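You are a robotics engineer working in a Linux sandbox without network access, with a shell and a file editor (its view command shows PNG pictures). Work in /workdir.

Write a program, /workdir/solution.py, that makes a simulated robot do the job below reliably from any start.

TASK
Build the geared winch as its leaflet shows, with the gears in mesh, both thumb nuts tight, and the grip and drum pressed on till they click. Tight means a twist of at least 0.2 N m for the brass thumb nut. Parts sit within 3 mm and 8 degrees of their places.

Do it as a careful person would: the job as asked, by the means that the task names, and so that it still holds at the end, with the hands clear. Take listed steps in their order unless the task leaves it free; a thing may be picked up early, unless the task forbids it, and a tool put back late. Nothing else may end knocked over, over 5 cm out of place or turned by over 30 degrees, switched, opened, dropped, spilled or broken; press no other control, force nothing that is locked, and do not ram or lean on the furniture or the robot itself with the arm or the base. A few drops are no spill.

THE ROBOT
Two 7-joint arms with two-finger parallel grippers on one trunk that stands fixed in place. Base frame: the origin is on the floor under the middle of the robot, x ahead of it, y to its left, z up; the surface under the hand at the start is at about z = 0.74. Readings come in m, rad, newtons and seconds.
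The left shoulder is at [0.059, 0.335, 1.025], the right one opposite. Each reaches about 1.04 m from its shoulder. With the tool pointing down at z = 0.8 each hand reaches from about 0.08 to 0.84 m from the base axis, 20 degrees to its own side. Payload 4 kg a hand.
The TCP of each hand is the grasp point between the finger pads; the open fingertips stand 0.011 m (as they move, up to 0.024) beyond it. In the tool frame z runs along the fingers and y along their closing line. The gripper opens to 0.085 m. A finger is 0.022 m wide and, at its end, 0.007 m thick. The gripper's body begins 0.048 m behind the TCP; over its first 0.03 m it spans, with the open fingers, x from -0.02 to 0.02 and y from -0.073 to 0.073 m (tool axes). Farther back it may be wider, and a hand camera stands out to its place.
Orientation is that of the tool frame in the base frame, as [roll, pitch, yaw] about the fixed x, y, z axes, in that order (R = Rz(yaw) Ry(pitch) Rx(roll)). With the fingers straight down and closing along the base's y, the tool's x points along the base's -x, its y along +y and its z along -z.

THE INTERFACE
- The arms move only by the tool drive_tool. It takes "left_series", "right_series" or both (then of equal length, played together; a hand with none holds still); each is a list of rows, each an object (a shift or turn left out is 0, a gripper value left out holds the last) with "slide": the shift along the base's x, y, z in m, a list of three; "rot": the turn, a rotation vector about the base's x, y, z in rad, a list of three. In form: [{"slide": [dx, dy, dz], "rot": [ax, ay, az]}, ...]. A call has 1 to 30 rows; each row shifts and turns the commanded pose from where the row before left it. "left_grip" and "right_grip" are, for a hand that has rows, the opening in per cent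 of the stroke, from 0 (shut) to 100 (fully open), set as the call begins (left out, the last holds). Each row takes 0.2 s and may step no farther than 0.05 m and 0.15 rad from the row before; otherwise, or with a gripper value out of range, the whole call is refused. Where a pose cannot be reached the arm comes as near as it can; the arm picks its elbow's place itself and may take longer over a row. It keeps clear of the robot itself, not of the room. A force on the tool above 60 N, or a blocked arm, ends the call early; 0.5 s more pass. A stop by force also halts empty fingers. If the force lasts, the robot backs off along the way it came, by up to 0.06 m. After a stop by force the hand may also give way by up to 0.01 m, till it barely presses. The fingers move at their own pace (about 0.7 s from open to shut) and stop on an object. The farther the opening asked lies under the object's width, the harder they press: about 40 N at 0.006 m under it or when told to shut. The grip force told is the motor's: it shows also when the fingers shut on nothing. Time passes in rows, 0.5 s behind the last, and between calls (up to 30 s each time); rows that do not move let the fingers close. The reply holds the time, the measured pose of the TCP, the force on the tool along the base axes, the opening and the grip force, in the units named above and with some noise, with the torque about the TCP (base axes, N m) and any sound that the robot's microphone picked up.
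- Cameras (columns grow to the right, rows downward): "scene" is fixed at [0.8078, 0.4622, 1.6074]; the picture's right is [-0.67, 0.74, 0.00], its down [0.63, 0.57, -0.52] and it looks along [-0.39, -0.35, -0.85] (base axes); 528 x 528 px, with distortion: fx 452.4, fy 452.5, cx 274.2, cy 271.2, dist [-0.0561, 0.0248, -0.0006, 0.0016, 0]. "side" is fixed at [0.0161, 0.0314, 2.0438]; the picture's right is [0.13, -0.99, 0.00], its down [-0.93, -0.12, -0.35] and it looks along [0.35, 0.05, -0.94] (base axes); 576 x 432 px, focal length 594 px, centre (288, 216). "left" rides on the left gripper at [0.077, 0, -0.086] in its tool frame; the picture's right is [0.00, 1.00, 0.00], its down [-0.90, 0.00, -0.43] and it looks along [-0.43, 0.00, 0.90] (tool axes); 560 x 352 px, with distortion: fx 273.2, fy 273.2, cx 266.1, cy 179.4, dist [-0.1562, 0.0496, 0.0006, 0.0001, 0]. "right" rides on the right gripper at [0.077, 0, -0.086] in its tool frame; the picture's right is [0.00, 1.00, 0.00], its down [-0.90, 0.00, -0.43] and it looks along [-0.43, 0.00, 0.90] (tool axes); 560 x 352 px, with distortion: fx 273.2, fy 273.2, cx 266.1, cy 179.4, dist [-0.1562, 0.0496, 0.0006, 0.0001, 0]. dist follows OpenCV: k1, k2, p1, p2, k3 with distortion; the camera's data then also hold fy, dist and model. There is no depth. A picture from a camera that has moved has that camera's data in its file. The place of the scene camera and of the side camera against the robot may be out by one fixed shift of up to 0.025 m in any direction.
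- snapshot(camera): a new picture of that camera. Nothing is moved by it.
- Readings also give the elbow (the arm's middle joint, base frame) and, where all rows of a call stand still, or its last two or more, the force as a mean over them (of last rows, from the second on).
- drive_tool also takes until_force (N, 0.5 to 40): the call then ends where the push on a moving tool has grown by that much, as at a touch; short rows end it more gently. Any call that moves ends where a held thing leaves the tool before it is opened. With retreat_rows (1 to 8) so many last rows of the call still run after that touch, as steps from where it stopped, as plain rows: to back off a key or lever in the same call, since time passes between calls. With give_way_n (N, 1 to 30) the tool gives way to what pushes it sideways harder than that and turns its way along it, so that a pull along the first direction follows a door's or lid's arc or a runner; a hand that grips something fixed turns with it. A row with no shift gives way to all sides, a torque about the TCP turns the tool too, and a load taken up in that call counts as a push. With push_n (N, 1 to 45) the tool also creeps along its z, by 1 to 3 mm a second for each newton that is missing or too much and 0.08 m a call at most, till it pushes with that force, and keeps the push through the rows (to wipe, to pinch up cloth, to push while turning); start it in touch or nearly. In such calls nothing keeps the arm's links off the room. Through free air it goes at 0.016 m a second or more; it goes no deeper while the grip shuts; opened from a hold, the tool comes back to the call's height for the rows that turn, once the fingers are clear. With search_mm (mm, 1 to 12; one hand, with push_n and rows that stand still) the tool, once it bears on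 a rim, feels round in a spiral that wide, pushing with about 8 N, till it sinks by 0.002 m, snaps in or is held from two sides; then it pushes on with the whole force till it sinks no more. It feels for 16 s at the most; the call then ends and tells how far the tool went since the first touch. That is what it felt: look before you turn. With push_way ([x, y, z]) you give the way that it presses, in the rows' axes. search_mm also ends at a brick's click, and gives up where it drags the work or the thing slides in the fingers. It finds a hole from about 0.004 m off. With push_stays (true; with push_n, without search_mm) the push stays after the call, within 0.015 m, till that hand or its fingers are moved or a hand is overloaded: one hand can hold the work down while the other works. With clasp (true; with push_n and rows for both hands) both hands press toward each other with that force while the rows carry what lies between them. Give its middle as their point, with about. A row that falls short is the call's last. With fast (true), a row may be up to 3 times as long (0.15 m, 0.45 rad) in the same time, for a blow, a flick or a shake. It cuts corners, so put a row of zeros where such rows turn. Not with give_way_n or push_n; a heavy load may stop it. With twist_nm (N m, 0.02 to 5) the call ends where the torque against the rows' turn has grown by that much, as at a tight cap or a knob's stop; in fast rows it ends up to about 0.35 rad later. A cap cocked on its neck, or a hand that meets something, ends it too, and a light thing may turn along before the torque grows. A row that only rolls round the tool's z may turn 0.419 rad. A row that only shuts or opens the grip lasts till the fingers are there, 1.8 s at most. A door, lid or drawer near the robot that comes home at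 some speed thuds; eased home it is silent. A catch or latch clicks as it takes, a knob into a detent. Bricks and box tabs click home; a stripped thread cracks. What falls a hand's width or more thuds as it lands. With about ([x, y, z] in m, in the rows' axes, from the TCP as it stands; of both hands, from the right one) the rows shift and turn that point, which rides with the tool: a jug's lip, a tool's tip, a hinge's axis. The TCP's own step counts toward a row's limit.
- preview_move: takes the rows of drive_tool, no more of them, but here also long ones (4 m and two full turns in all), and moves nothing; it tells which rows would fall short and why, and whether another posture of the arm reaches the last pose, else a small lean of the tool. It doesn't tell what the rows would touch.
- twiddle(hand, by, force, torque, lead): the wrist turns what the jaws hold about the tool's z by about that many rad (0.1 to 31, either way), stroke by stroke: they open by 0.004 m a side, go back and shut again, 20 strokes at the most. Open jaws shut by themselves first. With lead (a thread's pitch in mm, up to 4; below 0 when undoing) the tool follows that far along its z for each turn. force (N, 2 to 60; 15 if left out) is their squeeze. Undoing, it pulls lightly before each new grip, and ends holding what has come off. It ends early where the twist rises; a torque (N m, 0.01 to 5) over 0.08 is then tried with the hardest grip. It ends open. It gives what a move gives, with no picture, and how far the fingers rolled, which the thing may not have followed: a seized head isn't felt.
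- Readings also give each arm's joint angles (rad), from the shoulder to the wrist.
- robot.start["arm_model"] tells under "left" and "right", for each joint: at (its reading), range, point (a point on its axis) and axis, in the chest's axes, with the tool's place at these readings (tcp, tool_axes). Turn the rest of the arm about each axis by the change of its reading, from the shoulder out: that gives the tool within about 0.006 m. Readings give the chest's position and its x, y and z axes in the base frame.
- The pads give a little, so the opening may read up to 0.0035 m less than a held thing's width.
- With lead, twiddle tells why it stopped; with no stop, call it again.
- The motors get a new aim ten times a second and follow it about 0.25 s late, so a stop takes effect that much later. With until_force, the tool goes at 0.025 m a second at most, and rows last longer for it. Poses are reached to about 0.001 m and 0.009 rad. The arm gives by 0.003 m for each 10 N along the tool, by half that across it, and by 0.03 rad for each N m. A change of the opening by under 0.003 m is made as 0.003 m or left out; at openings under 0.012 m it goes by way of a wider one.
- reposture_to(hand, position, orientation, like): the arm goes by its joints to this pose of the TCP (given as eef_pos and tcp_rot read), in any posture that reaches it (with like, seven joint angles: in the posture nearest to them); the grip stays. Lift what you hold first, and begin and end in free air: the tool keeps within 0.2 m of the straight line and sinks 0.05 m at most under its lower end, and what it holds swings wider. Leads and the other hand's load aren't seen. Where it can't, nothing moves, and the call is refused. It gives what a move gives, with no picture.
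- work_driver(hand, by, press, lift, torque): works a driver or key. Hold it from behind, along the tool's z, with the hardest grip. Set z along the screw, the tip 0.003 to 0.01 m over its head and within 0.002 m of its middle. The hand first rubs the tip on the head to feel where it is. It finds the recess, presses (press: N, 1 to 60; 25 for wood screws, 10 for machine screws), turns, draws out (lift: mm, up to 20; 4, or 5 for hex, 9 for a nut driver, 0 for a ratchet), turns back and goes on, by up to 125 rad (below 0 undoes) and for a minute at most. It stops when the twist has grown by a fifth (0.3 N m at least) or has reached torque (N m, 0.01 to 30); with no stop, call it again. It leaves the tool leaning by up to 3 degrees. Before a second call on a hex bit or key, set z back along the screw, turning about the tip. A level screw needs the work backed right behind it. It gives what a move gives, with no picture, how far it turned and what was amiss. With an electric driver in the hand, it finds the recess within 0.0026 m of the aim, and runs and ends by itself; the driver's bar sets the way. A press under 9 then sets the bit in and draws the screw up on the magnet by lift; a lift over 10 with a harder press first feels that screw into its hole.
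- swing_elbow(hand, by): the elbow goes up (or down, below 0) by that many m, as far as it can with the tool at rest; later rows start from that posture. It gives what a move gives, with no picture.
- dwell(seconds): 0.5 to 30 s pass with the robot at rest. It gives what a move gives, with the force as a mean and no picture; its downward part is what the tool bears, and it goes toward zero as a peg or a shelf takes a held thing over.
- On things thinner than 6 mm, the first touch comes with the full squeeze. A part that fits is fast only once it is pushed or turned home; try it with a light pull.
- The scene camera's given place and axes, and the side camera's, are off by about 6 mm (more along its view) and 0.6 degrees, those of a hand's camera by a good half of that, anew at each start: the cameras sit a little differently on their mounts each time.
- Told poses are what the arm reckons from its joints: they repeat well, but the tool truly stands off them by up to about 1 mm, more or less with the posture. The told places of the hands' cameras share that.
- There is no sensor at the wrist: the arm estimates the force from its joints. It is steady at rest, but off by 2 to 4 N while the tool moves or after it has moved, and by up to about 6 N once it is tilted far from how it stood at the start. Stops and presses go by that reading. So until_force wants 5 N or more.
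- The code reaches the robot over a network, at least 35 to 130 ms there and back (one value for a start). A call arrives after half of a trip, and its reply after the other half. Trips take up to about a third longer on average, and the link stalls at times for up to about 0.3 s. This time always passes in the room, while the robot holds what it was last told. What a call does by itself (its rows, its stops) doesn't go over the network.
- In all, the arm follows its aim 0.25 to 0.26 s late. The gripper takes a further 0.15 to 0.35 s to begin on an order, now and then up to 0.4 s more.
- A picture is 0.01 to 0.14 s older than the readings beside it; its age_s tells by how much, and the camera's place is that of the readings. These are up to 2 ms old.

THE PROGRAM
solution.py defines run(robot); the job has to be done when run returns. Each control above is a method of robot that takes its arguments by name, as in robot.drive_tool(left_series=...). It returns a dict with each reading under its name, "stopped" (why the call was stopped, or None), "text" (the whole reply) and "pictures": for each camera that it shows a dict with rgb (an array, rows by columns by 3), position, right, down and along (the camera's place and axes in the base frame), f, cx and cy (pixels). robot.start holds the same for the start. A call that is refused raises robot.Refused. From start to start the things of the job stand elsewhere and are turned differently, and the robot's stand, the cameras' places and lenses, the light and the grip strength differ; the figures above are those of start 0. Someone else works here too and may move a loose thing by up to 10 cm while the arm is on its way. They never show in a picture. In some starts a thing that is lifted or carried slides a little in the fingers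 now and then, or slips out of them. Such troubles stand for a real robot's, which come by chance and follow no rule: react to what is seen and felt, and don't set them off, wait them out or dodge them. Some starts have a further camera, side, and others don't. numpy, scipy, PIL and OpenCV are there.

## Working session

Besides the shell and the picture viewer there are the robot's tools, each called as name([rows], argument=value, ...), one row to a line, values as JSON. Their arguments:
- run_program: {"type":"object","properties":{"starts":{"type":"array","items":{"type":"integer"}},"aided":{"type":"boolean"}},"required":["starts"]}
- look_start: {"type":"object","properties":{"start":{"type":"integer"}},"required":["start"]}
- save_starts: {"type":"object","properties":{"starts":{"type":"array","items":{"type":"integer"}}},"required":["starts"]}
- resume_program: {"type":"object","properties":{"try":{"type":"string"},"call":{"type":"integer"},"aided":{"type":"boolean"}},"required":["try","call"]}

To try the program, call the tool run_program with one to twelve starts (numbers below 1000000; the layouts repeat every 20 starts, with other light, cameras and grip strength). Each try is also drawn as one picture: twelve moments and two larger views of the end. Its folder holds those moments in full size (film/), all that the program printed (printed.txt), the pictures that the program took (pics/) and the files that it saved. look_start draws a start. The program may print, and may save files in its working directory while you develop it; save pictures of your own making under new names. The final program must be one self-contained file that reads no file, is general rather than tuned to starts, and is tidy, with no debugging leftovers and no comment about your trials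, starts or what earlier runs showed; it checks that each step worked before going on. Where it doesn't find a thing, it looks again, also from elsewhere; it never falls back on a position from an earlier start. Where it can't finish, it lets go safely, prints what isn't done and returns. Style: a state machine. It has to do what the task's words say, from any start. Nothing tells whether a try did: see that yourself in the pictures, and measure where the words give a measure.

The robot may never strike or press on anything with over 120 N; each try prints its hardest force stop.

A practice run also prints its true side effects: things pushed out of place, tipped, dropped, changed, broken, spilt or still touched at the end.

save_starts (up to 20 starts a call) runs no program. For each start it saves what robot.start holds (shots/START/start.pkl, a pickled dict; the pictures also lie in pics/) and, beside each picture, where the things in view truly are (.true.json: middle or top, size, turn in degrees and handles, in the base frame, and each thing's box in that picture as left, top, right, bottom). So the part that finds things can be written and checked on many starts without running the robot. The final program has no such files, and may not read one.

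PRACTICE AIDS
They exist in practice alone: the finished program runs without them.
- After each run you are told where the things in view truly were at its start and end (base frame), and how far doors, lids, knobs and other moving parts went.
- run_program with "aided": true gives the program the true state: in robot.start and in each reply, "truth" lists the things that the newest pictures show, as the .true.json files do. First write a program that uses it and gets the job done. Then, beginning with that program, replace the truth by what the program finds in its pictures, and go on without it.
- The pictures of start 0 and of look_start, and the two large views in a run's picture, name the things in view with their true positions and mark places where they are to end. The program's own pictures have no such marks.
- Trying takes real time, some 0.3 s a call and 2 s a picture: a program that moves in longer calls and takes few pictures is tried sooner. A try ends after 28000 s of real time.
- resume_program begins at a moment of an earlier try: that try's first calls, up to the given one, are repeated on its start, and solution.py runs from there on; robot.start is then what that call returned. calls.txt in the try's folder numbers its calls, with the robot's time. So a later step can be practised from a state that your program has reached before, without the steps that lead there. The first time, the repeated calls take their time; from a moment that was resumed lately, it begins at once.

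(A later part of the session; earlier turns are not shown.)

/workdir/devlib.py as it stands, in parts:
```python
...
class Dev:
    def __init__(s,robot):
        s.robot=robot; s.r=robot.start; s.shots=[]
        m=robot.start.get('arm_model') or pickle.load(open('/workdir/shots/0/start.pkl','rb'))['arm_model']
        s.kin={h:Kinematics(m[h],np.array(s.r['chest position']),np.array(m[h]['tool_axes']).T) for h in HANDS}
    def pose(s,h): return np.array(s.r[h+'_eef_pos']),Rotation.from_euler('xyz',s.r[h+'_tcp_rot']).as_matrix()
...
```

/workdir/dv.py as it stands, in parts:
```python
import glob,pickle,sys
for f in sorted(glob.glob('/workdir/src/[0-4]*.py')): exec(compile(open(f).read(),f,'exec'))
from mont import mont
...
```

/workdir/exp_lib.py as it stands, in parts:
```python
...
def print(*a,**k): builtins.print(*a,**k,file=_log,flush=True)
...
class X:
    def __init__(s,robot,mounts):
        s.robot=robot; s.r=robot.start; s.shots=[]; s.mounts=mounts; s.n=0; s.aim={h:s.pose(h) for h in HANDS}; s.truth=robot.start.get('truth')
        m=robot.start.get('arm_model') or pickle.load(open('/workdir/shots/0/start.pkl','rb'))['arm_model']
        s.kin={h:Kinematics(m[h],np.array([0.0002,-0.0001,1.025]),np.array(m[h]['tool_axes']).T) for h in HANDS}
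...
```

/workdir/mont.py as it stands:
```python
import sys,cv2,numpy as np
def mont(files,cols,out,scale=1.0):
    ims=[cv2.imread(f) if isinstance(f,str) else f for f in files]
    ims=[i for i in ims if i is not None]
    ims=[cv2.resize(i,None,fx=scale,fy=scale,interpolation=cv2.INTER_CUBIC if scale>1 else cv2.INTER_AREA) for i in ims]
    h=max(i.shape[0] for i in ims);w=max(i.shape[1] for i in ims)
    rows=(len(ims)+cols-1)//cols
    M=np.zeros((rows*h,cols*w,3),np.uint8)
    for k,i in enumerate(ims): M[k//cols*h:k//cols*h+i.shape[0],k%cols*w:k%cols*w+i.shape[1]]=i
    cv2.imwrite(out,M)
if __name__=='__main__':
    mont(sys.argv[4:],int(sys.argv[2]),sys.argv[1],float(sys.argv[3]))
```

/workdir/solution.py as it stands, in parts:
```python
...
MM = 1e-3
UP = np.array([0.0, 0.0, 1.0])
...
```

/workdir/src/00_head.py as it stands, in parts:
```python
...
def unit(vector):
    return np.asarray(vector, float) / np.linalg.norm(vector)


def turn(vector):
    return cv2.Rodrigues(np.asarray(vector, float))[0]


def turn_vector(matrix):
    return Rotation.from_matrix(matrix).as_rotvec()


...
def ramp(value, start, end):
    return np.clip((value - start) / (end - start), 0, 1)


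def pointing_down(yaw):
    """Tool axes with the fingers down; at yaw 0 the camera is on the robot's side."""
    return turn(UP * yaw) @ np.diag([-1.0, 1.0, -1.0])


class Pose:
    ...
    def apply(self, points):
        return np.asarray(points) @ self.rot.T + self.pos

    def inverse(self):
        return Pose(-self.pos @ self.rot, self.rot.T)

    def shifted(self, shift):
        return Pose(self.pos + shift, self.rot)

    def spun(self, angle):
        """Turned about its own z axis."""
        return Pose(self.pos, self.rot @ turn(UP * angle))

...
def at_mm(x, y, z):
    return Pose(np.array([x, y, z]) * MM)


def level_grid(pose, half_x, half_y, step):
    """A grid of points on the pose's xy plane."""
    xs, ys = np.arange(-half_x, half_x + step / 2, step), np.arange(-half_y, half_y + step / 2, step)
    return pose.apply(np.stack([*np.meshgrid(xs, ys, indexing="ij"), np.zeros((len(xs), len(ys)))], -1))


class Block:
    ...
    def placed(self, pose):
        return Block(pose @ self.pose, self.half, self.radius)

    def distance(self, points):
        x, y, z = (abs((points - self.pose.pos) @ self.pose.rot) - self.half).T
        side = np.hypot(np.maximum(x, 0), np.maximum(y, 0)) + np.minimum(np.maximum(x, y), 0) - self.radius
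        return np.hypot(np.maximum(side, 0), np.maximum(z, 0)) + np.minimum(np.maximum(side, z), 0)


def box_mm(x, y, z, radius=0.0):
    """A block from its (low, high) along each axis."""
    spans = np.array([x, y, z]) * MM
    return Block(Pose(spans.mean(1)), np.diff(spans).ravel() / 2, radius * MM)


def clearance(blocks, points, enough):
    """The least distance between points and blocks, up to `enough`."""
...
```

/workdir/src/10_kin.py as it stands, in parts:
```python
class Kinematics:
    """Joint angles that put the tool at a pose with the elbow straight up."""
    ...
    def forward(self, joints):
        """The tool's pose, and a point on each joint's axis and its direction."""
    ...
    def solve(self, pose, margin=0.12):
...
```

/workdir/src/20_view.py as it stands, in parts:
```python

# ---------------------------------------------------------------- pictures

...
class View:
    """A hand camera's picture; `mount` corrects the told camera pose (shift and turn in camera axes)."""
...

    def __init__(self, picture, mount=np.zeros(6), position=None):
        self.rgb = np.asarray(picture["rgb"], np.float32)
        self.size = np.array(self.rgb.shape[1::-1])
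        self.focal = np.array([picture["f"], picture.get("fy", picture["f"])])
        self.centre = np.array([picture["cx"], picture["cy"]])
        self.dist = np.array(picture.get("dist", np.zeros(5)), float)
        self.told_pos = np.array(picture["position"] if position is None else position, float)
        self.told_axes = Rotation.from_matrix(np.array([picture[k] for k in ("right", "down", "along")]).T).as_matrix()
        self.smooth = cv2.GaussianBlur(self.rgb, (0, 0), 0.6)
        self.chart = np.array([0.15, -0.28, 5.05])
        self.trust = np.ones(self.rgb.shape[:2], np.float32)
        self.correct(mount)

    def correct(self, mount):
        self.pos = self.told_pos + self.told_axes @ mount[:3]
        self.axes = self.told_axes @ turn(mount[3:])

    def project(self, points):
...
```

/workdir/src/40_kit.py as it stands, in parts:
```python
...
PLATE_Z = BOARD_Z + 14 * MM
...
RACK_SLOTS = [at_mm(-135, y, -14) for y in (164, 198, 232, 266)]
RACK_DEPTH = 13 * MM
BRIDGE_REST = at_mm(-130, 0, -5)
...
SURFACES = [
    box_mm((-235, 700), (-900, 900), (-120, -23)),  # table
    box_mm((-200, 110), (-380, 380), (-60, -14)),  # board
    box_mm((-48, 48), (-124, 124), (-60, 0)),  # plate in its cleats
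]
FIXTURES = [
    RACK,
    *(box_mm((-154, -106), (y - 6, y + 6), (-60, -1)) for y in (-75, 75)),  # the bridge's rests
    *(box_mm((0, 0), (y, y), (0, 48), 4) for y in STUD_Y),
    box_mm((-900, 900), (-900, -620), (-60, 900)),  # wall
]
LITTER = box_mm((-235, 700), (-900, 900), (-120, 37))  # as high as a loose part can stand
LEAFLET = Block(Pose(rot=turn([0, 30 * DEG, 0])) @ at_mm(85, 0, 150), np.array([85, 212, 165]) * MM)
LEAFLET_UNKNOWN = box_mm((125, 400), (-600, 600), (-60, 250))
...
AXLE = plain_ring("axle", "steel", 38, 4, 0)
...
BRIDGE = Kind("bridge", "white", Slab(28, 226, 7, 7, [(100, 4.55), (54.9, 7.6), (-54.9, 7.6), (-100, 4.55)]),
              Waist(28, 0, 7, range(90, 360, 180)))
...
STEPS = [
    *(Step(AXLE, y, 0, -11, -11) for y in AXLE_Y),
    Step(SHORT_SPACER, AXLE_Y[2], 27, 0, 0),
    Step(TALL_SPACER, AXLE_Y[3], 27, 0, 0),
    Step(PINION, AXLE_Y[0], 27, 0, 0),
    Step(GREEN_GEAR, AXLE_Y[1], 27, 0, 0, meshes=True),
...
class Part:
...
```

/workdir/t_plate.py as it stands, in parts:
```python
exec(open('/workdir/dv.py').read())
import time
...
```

```bash
cd /workdir; cat > src/50_hand.py <<'E'


# ---------------------------------------------------------------- the hand, and ways to hold a part

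STROKE = 85 * MM
CAMERA_ON_TOOL = np.array([77, 0, -86]) * MM


def fingertip(opening):
    """How far beyond the TCP the fingers end."""
    return np.sqrt((57.15 * MM) ** 2 - (opening / 2 - 4.9 * MM) ** 2) - 33.2 * MM


def shell(x, y, z, step):
    """Points on the faces of a box, from its (low, high) along each axis in mm."""
    ticks = [np.linspace(low, high, int(np.ceil((high - low) / step)) + 1) for low, high in (x, y, z)]
    points = np.stack(np.meshgrid(*ticks), -1).reshape(-1, 3)
    return points[((points == points.min(0)) | (points == points.max(0))).any(1)] * MM


HOUSING = np.concatenate([
    shell((-20, 20), (-73, 73), (-100, -48), 10),  # gripper's body
    shell((30, 102), (-28, 28), (-125, -83), 10),  # camera
    shell((-58, -20), (-30, 30), (-125, -83), 12),  # box opposite the camera
    shell((-48, 48), (-48, 48), (-260, -100), 20),  # wrist
])


@lru_cache
def finger_points(narrow, wide):
    """The room that the fingers take as they go between two openings."""
    tip, inner, outer = fingertip(narrow) / MM, narrow / 2 / MM, wide / 2 / MM
    finger = np.concatenate([shell((-11, 11), (inner, outer + 7), (tip - 6, tip), 3.2),
                             shell((-11, 11), (inner, outer + 13.5), (tip - 38, tip - 6), 5.5),
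                             shell((-15, 15), (inner + 7, outer + 32), (tip - 65, tip - 38), 8)])
    return np.concatenate([finger, finger * [1, -1, 1]])


def hand_points(narrow, wide):
    return np.concatenate([finger_points(narrow, wide), HOUSING])


@dataclass(frozen=True)
class Grasp:
    """The tool's pose in a part's axes, closing along their y; the opening to come and go with; its drawback."""
    tool: Pose
    opening: float
    cost: float


@lru_cache
def grasps(kind):
    """All ways to hold a part, best first: long contact with the pads, little lean and roomy jaws."""
    waist, width = kind.waist, kind.waist.width * MM
    tip = fingertip(width)
    contact = np.outer(np.arange(waist.low + 0.25, waist.high, 0.5), UP * MM)
    wider = [block for block in kind.shape.blocks if block.radius > width / 2 + MM]
    heights = np.arange(waist.low - 6, waist.high - 2, 1.5 if waist.high - waist.low < 25 else 3)
    found = []
    for lean, side, height in product(range(-60, 61, 10), range(-9, 10, 3), heights):
        rot = turn([0, lean * DEG, 0]) @ pointing_down(0)
        tool = Pose(np.array([side, 0, height]) * MM - rot[:, 2] * tip, rot)
        across, _, along = tool.inverse().apply(contact).T
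        touch = 0.5 * np.sum((abs(across) < 9.5 * MM) & (along < tip) & (along > tip - 28 * MM))
        if touch >= 4 and clearance(wider, tool.apply(finger_points(width, width + 12 * MM)), MM) >= MM:
            cost = 2 * ramp(touch, min(18, waist.high - waist.low), 3) ** 2 + (lean / 35) ** 2 + (side / 9) ** 2
            found += [Grasp(tool, width + 12 * MM, cost), Grasp(tool, width + 7 * MM, cost + 0.8)]
    return sorted(found, key=lambda grasp: grasp.cost)
E
cat > src/60_arm.py <<'E'


# ---------------------------------------------------------------- an arm

class Setback(Exception):
    """Something did not go as planned; the state machine decides how to go on."""


class Arm:
    def __init__(self, robot, hand):
        self.robot, self.hand, self.reply = robot, hand, robot.start
        self.side = 1 if hand == "left" else -1
        self.kinematics = Kinematics(robot.start["arm_model"][hand], np.array(robot.start["chest position"]))
        self.home = Pose([0.3, 0.38 * self.side, 1.0], pointing_down(np.pi))
        self.aim = self.pose  # the commanded pose, from which rows count
        self.mount = np.zeros(6)
        self.plate = None  # where the plate is by this arm's readings
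        self.load = None  # the held part, in the tool's axes
        self.clicks = 0

    def reading(self, name):
        return np.array(self.reply[f"{self.hand}_{name}"])

    @property
    def pose(self):
        return Pose(self.reading("eef_pos"), Rotation.from_euler("xyz", self.reading("tcp_rot")).as_matrix())

    @property
    def points(self):
        """The hand and its load, in the tool's axes."""
        opening = round(float(self.reading("opening")), 3)
        carried = [self.load.pose.apply(self.load.kind.shape.hull)] if self.load else []
        return np.concatenate([hand_points(opening, opening), *carried])

    def grips(self, kind):
        return -3.8 * MM < self.reading("opening") - kind.waist.width * MM < 2 * MM

    def joints_for(self, pose):
        """Joint angles for a pose that is not too far over on the other arm's side, or None."""
        return self.kinematics.solve(pose) if pose.pos[1] * self.side > -0.25 else None

    def note(self, reply, aim=None):
        """Take in a reply; returns whether the call ran to its end."""
        self.reply = reply
        self.aim = self.pose if aim is None or reply["stopped"] else aim
        self.clicks += bool(re.search(r"heard:.*(snap|click)", reply["text"]))
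        if self.load and not self.grips(self.load.kind):
            self.load = None
            raise Setback("the part has left the fingers")
        return not reply["stopped"]

    def drive(self, rows, aim=None, **options):
        return self.note(self.robot.drive_tool(**{f"{self.hand}_series": rows}, **options), aim)

    def glide(self, goal, step=15 * MM, **options):
        """Go straight to a pose."""
        shift, spin = goal.pos - self.aim.pos, turn_vector(goal.rot @ self.aim.rot.T)
        count = int(np.clip(np.ceil(max(np.linalg.norm(shift) / step, np.linalg.norm(spin) / 0.1)), 1, 29))
        rows = [{"slide": (shift / count).tolist(), "rot": (spin / count).tolist()}] * count
        return self.drive(rows + [{}], goal, **options)

    def swing(self, goal):
        """Go by the joints to a pose, with the elbow up."""
        orientation = Rotation.from_matrix(goal.rot).as_euler("xyz").tolist()
        reply = self.robot.reposture_to(hand=self.hand, position=goal.pos.tolist(), orientation=orientation,
                                        like=self.joints_for(goal).tolist())
        if not self.note(reply, goal):
            raise Setback(reply["stopped"])

    def push_down(self, force, **options):
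        self.drive([{}] * 5, push_n=force, push_way=[0, 0, -1], **options)

    def open(self, opening):
        self.load = None
        self.drive([{}], self.aim, **{f"{self.hand}_grip": float(np.clip(100 * opening / STROKE, 0, 100))})

    def shut(self):
        self.open(0.0)

    def look(self, frame=Pose()):
        """A picture of the hand's camera, placed in the given frame."""
        self.drive([{}], self.aim)
        picture = self.robot.snapshot(camera=self.hand)["pictures"][self.hand]
        return View(picture, self.mount, self.pose.apply(CAMERA_ON_TOOL), frame)
E
cat > src/70_room.py <<'E'


# ---------------------------------------------------------------- the room, and planning moves in it

TIGHT = 1.2 * MM
ROOMY = 12 * MM


@dataclass(frozen=True)
class Goal:
    """A part's pose at rest, the spins about its axis (degrees) that do as well, and its depth on a peg or in a hole."""
    pose: Pose
    spins: range
    depth: float = 0.0


@dataclass(frozen=True)
class Choice:
    """A tool pose to work at, its drawback, and how far above its rest a part is let go there."""
    tool: Pose = None
    cost: float = np.inf
    drop: float = 0.0


class Room:
    def __init__(self, arms):
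        self.arms = arms
        self.plate = Pose([0.45, 0, PLATE_Z])
        self.leaflet = None
        self.loose = []
        self.built = {}

    def fixed(self, blocks):
        return [block.placed(self.plate) for block in blocks]

    def things(self, without=None):
        """All that stands on the bench, as blocks."""
        parts = [part for part in [*self.loose, *self.built.values()] if part is not without]
        leaflet = LEAFLET.placed(self.leaflet) if self.leaflet else LEAFLET_UNKNOWN.placed(self.plate)
        return [leaflet, *self.fixed(FIXTURES), *(b.placed(part.pose) for part in parts for b in part.kind.shape.blocks)]

    def in_the_way(self, arm):
        """What a travelling hand keeps clear of."""
        hands = [box_mm((0, 0), (0, 0), (-400, 25), 105).placed(other.pose) for other in self.arms if other is not arm]
        return [*self.fixed([LITTER]), *hands, *self.things()]

    def clear_of_all(self, arm, tool, way, points):
        """The nearest pose along a way at which a hand is in free air."""
        blocks = self.in_the_way(arm)
        poses = (tool.shifted(way * distance) for distance in np.arange(0, 0.2, 5 * MM))
        return next((pose for pose in poses if clearance(blocks, pose.apply(points), 1) > ROOMY + 3 * MM),
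                    tool.shifted(way * 0.08))

    def routes(self, arm, goal):
        """Lists of poses by which the arm can swing to a goal, lowest and shortest first."""
        blocks, points = self.in_the_way(arm), arm.points
        margin = min(clearance(blocks, pose.apply(points), ROOMY) for pose in (arm.pose, goal)) - 4 * MM

        def is_clear(start, end):
            count = int(abs(end - start) @ [80, 80, 40, 60, 30, 30, 10]) + 3
            poses = (arm.kinematics.forward(joints)[0] for joints in np.linspace(start, end, count)[1:-1])
            return all(clearance(blocks, pose.apply(points), ROOMY) >= margin for pose in poses)

        hub = Pose([0.38, (arm.aim.pos[1] + goal.pos[1]) / 2, 1.0], arm.home.rot)
        for via, lift in product(([], [hub]), (0, 0.02, 0.05, 0.1, 0.16)):
            stops = [arm.aim.shifted(UP * lift), *via, goal.shifted(UP * lift), goal] if lift else [*via, goal]
            joints = [arm.reading("joint angles"), *map(arm.joints_for, stops)]
            if all(j is not None for j in joints) and all(is_clear(*pair) for pair in pairwise(joints)):
                yield stops

    def viewpoint(self, arm, point, back, yaw, pitch=0):
        """A free pose that points the tool at a place from a distance, leaning no more than it must; or None."""
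        across = np.cross(UP, unit((point - arm.kinematics.shoulder) * [1, 1, 0]))
        blocks = self.in_the_way(arm)
        for farther, lean in product((0, 0.03), (0, -10, 10, -20, 20, -30)):
            rot = turn(across * lean * DEG) @ pointing_down(yaw * DEG) @ turn([0, -pitch * DEG, 0])
            pose = Pose(point - (back + farther) * rot[:, 2], rot)
            if arm.joints_for(pose) is not None and clearance(blocks, pose.apply(arm.points), ROOMY) >= ROOMY:
                return pose
        return None

    def viewpoints(self, arm, point, back):
        """Poses round a place: first two that see it from opposite sides, then the most different others."""
        poses = [pose for yaw in range(0, 360, 30) if (pose := self.viewpoint(arm, point, back, yaw))]
        eye = {pose: unit(pose.apply(CAMERA_ON_TOOL) - point) for pose in poses}
        roll = {pose: abs(arm.joints_for(pose)[6] - arm.reading("joint angles")[6]) for pose in poses}
        pairs = combinations(sorted(poses, key=roll.get), 2)
        chosen = list(max(pairs, default=poses, key=lambda pair: np.linalg.norm(eye[pair[0]] - eye[pair[1]])
                          - 0.02 * roll[pair[0]] - 0.3 * abs(eye[pair[0]][2] - eye[pair[1]][2])))
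        while len(chosen) < min(4, len(poses)):
            chosen.append(max(poses, key=lambda pose: min(np.linalg.norm(eye[pose] - eye[c]) for c in chosen)))
        return chosen

    def resting_places(self, kind, near):
        """Goals where a part can be put by, standing, to be taken up afresh."""
        things = self.things()
        if kind is BRIDGE:
            return [Goal(self.plate @ BRIDGE_REST, range(0, 360, 180))]
        if kind is AXLE:
            slots = [self.plate @ slot for slot in RACK_SLOTS]
            return [Goal(slot, range(0, 360, 15), RACK_DEPTH) for slot in slots
                    if all(part.distance(slot.pos) > 15 * MM for part in self.loose)]
        spots = level_grid(self.plate @ at_mm(-30, 0, -14), 0.1, 0.34, 20 * MM).reshape(-1, 3)
        blocks = [*things, *self.fixed(SURFACES[2:])]
        room = np.min([block.distance(spots + UP * 5 * MM) for block in blocks], axis=0)
        best = np.argsort(0.05 * np.linalg.norm(spots - near, axis=1) - np.minimum(room, 70 * MM))
        return [Goal(Pose(spot), range(0, 360, 15)) for spot in spots[best[:2]]]


class Planner:
    """Chooses how a hand takes a part and how it stands to put it down."""

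    def __init__(self, room, part=None):
        self.surfaces, self.things = room.fixed(SURFACES), room.things(without=part)

    def best(self, arm, choices, points, way, limit=np.inf):
        """The choice that the arm can reach, and leave along `way` (a function of the pose), with the least drawback."""
        best = Choice(cost=limit)
        for choice in sorted(choices, key=lambda choice: choice.cost):
            if choice.cost >= best.cost - 0.05:
                break
            away = choice.tool.shifted(0.08 * way(choice.tool))
            if arm.joints_for(choice.tool) is None or arm.joints_for(away) is None:
                continue
            hand = choice.tool.apply(points)
            if clearance(self.surfaces, hand, TIGHT) >= TIGHT:
                room = clearance(self.things, np.concatenate([hand, away.apply(HOUSING)]), ROOMY)
                cost = choice.cost + ramp(room, ROOMY, TIGHT) ** 2
                if room >= TIGHT and cost < best.cost:
                    best = Choice(choice.tool, cost, choice.drop)
        return best if best.tool else Choice()

    def pick(self, arm, part, grasp, limit):
        kind, ends = part.kind, [part.pose]
        if kind.reversible:
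            ends.append(part.pose @ Pose(UP * kind.shape.height, turn([np.pi, 0, 0])))
        tools = [end.spun(way * DEG) @ grasp.tool for end in ends for way in kind.waist.ways]
        choices = [Choice(tool, ((np.pi - tool.tilt) / (35 * DEG)) ** 2 + 0.1 * abs(tool.rot[0, 0]) + 3 * tool.rot[2, 1] ** 2)
                   for tool in tools if tool.tilt > 115 * DEG]
        return self.best(arm, choices, hand_points(kind.waist.width * MM, grasp.opening), lambda tool: -tool.axis, limit)

    def place(self, arm, load, opening, goal, limit=np.inf):
        """How to stand for a load (a part in the tool's axes) to meet a goal."""
        drops = np.arange(0, max(goal.depth - 5 * MM, MM), 3 * MM)
        tools = [goal.pose.spun(spin * DEG) @ load.pose.inverse() for spin in goal.spins]
        choices = [Choice(tool.shifted(UP * drop), drop / (3 * MM) + 0.1 * abs(tool.rot[0, 0]), drop)
                   for tool in tools for drop in drops[:6]]
        return self.best(arm, choices, hand_points(load.kind.waist.width * MM, opening), lambda tool: UP, limit)

    def plan(self, arm, part, goal):
        """(grasp, tool pose at the part) that suit both the part and the goal best, or None."""
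        best, limit = None, np.inf
        for grasp in grasps(part.kind):
            if grasp.cost > limit - 0.25:
                break
            pick = self.pick(arm, part, grasp, limit - grasp.cost)
            if pick.tool:
                load = Part(part.kind, grasp.tool.inverse())
                place = self.place(arm, load, grasp.opening, goal, limit - grasp.cost - pick.cost)
                if place.tool:
                    best, limit = (grasp, pick.tool), grasp.cost + pick.cost + place.cost
        return best
E
python - <<'E'
p='/workdir/src/20_view.py'; s=open(p).read()
s=s.replace('''def __init__(self, picture, mount=np.zeros(6), position=None):''','''def __init__(self, picture, mount=np.zeros(6), position=None, frame=Pose()):''')
s=s.replace('''        self.told_pos = np.array(picture["position"] if position is None else position, float)
        self.told_axes = Rotation.from_matrix(np.array([picture[k] for k in ("right", "down", "along")]).T).as_matrix()
''','''        axes = Rotation.from_matrix(np.array([picture[k] for k in ("right", "down", "along")]).T).as_matrix()
        self.told = frame.inverse() @ Pose(picture["position"] if position is None else position, axes)
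''')
s=s.replace('''        self.pos = self.told_pos + self.told_axes @ mount[:3]
        self.axes = self.told_axes @ turn(mount[3:])
''','''        self.pos, self.axes = self.told.apply(mount[:3]), self.told.rot @ turn(mount[3:])
''')
open(p,'w').write(s)
p='/workdir/dv.py'; s=open(p).read()
s=s.replace("src/[0-4]*.py","src/[0-8]*.py"); open(p,'w').write(s)
E
cat > t_plan.py <<'E'
exec(open('/workdir/dv.py').read())
import time,types
for k in dict.fromkeys(s.kind for s in STEPS):
    t0=time.time(); g=grasps(k); print(k.name,len(g),'%.1fs'%(time.time()-t0))
st=pickle.load(open('shots/0/start.pkl','rb'))
print(len(hand_points(0.02,0.03)))
E
python t_plan.py; python - <<'E'
import pickle
T=pickle.load(open('/workdir/truth.pkl','rb'))
for s in (4,7,11,16):
    for t in T[s]:
        if t['tilt']>0: print(s,t)
E
```

```text
axle 2008 0.1s
short spacer 1176 0.0s
tall spacer 2052 0.1s
red pinion 1042 0.1s
green double gear 106 0.1s
blue double gear 106 0.1s
yellow output gear 356 0.1s
pillar 1570 0.1s
bridge 1002 0.0s
thumb nut 1176 0.0s
red grip 1630 0.1s
drum 2462 0.1s
1574
4 {'name': 'short spacer', 'centre': [0.423, 0.388, 0.744], 'size': [0.016, 0.015, 0.009], 'yaw': 37.0, 'tilt': 180, 'foot_top_z': [0.74, 0.749], 'box': [374, 108, 386, 119]}
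4 {'name': 'green double gear', 'centre': [0.764, -0.203, 0.755], 'size': [0.051, 0.051, 0.017], 'yaw': -53.0, 'tilt': 16, 'foot_top_z': [0.737, 0.773], 'box': [76, 261, 101, 277]}
4 {'name': 'bridge pillar', 'centre': [0.774, 0.055, 0.749], 'size': [0.018, 0.017, 0.029], 'yaw': 89.0, 'tilt': 90, 'foot_top_z': [0.74, 0.757], 'box': [194, 269, 204, 284]}
4 {'name': 'brass thumb nut', 'centre': [0.575, 0.457, 0.748], 'size': [0.026, 0.025, 0.013], 'yaw': 74.0, 'tilt': 16, 'foot_top_z': [0.738, 0.759], 'box': [395, 190, 410, 205]}
7 {'name': 'tall spacer', 'centre': [0.407, 0.362, 0.748], 'size': [0.016, 0.015, 0.018], 'yaw': -180.0, 'tilt': 90, 'foot_top_z': [0.737, 0.758], 'box': [429, 79, 448, 91]}
7 {'name': 'yellow output gear', 'centre': [0.289, -0.27, 0.764], 'size': [0.051, 0.051, 0.032], 'yaw': 158.0, 'tilt': 20, 'foot_top_z': [0.737, 0.79], 'box': [-36, -9, 6, 24]}
11 {'name': 'yellow output gear', 'centre': [0.226, -0.08, 0.761], 'size': [0.051, 0.051, 0.032], 'yaw': -47.0, 'tilt': 13, 'foot_top_z': [0.738, 0.785]}
11 {'name': 'brass thumb nut', 'centre': [0.397, 0.308, 0.752], 'size': [0.026, 0.025, 0.013], 'yaw': -179.0, 'tilt': 90, 'foot_top_z': [0.736, 0.769], 'box': [406, 66, 422, 85]}
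16 {'name': 'short spacer', 'centre': [0.231, 0.291, 0.748], 'size': [0.016, 0.015, 0.009], 'yaw': 94.0, 'tilt': 90, 'foot_top_z': [0.738, 0.758]}
16 {'name': 'green double gear', 'centre': [0.576, -0.296, 0.753], 'size': [0.051, 0.051, 0.017], 'yaw': 28.0, 'tilt': 12, 'foot_top_z': [0.738, 0.769], 'box': [-31, 144, 0, 173]}
16 {'name': 'brass thumb nut', 'centre': [0.238, 0.161, 0.751], 'size': [0.026, 0.025, 0.013], 'yaw': 140.0, 'tilt': 47, 'foot_top_z': [0.734, 0.768]}
```

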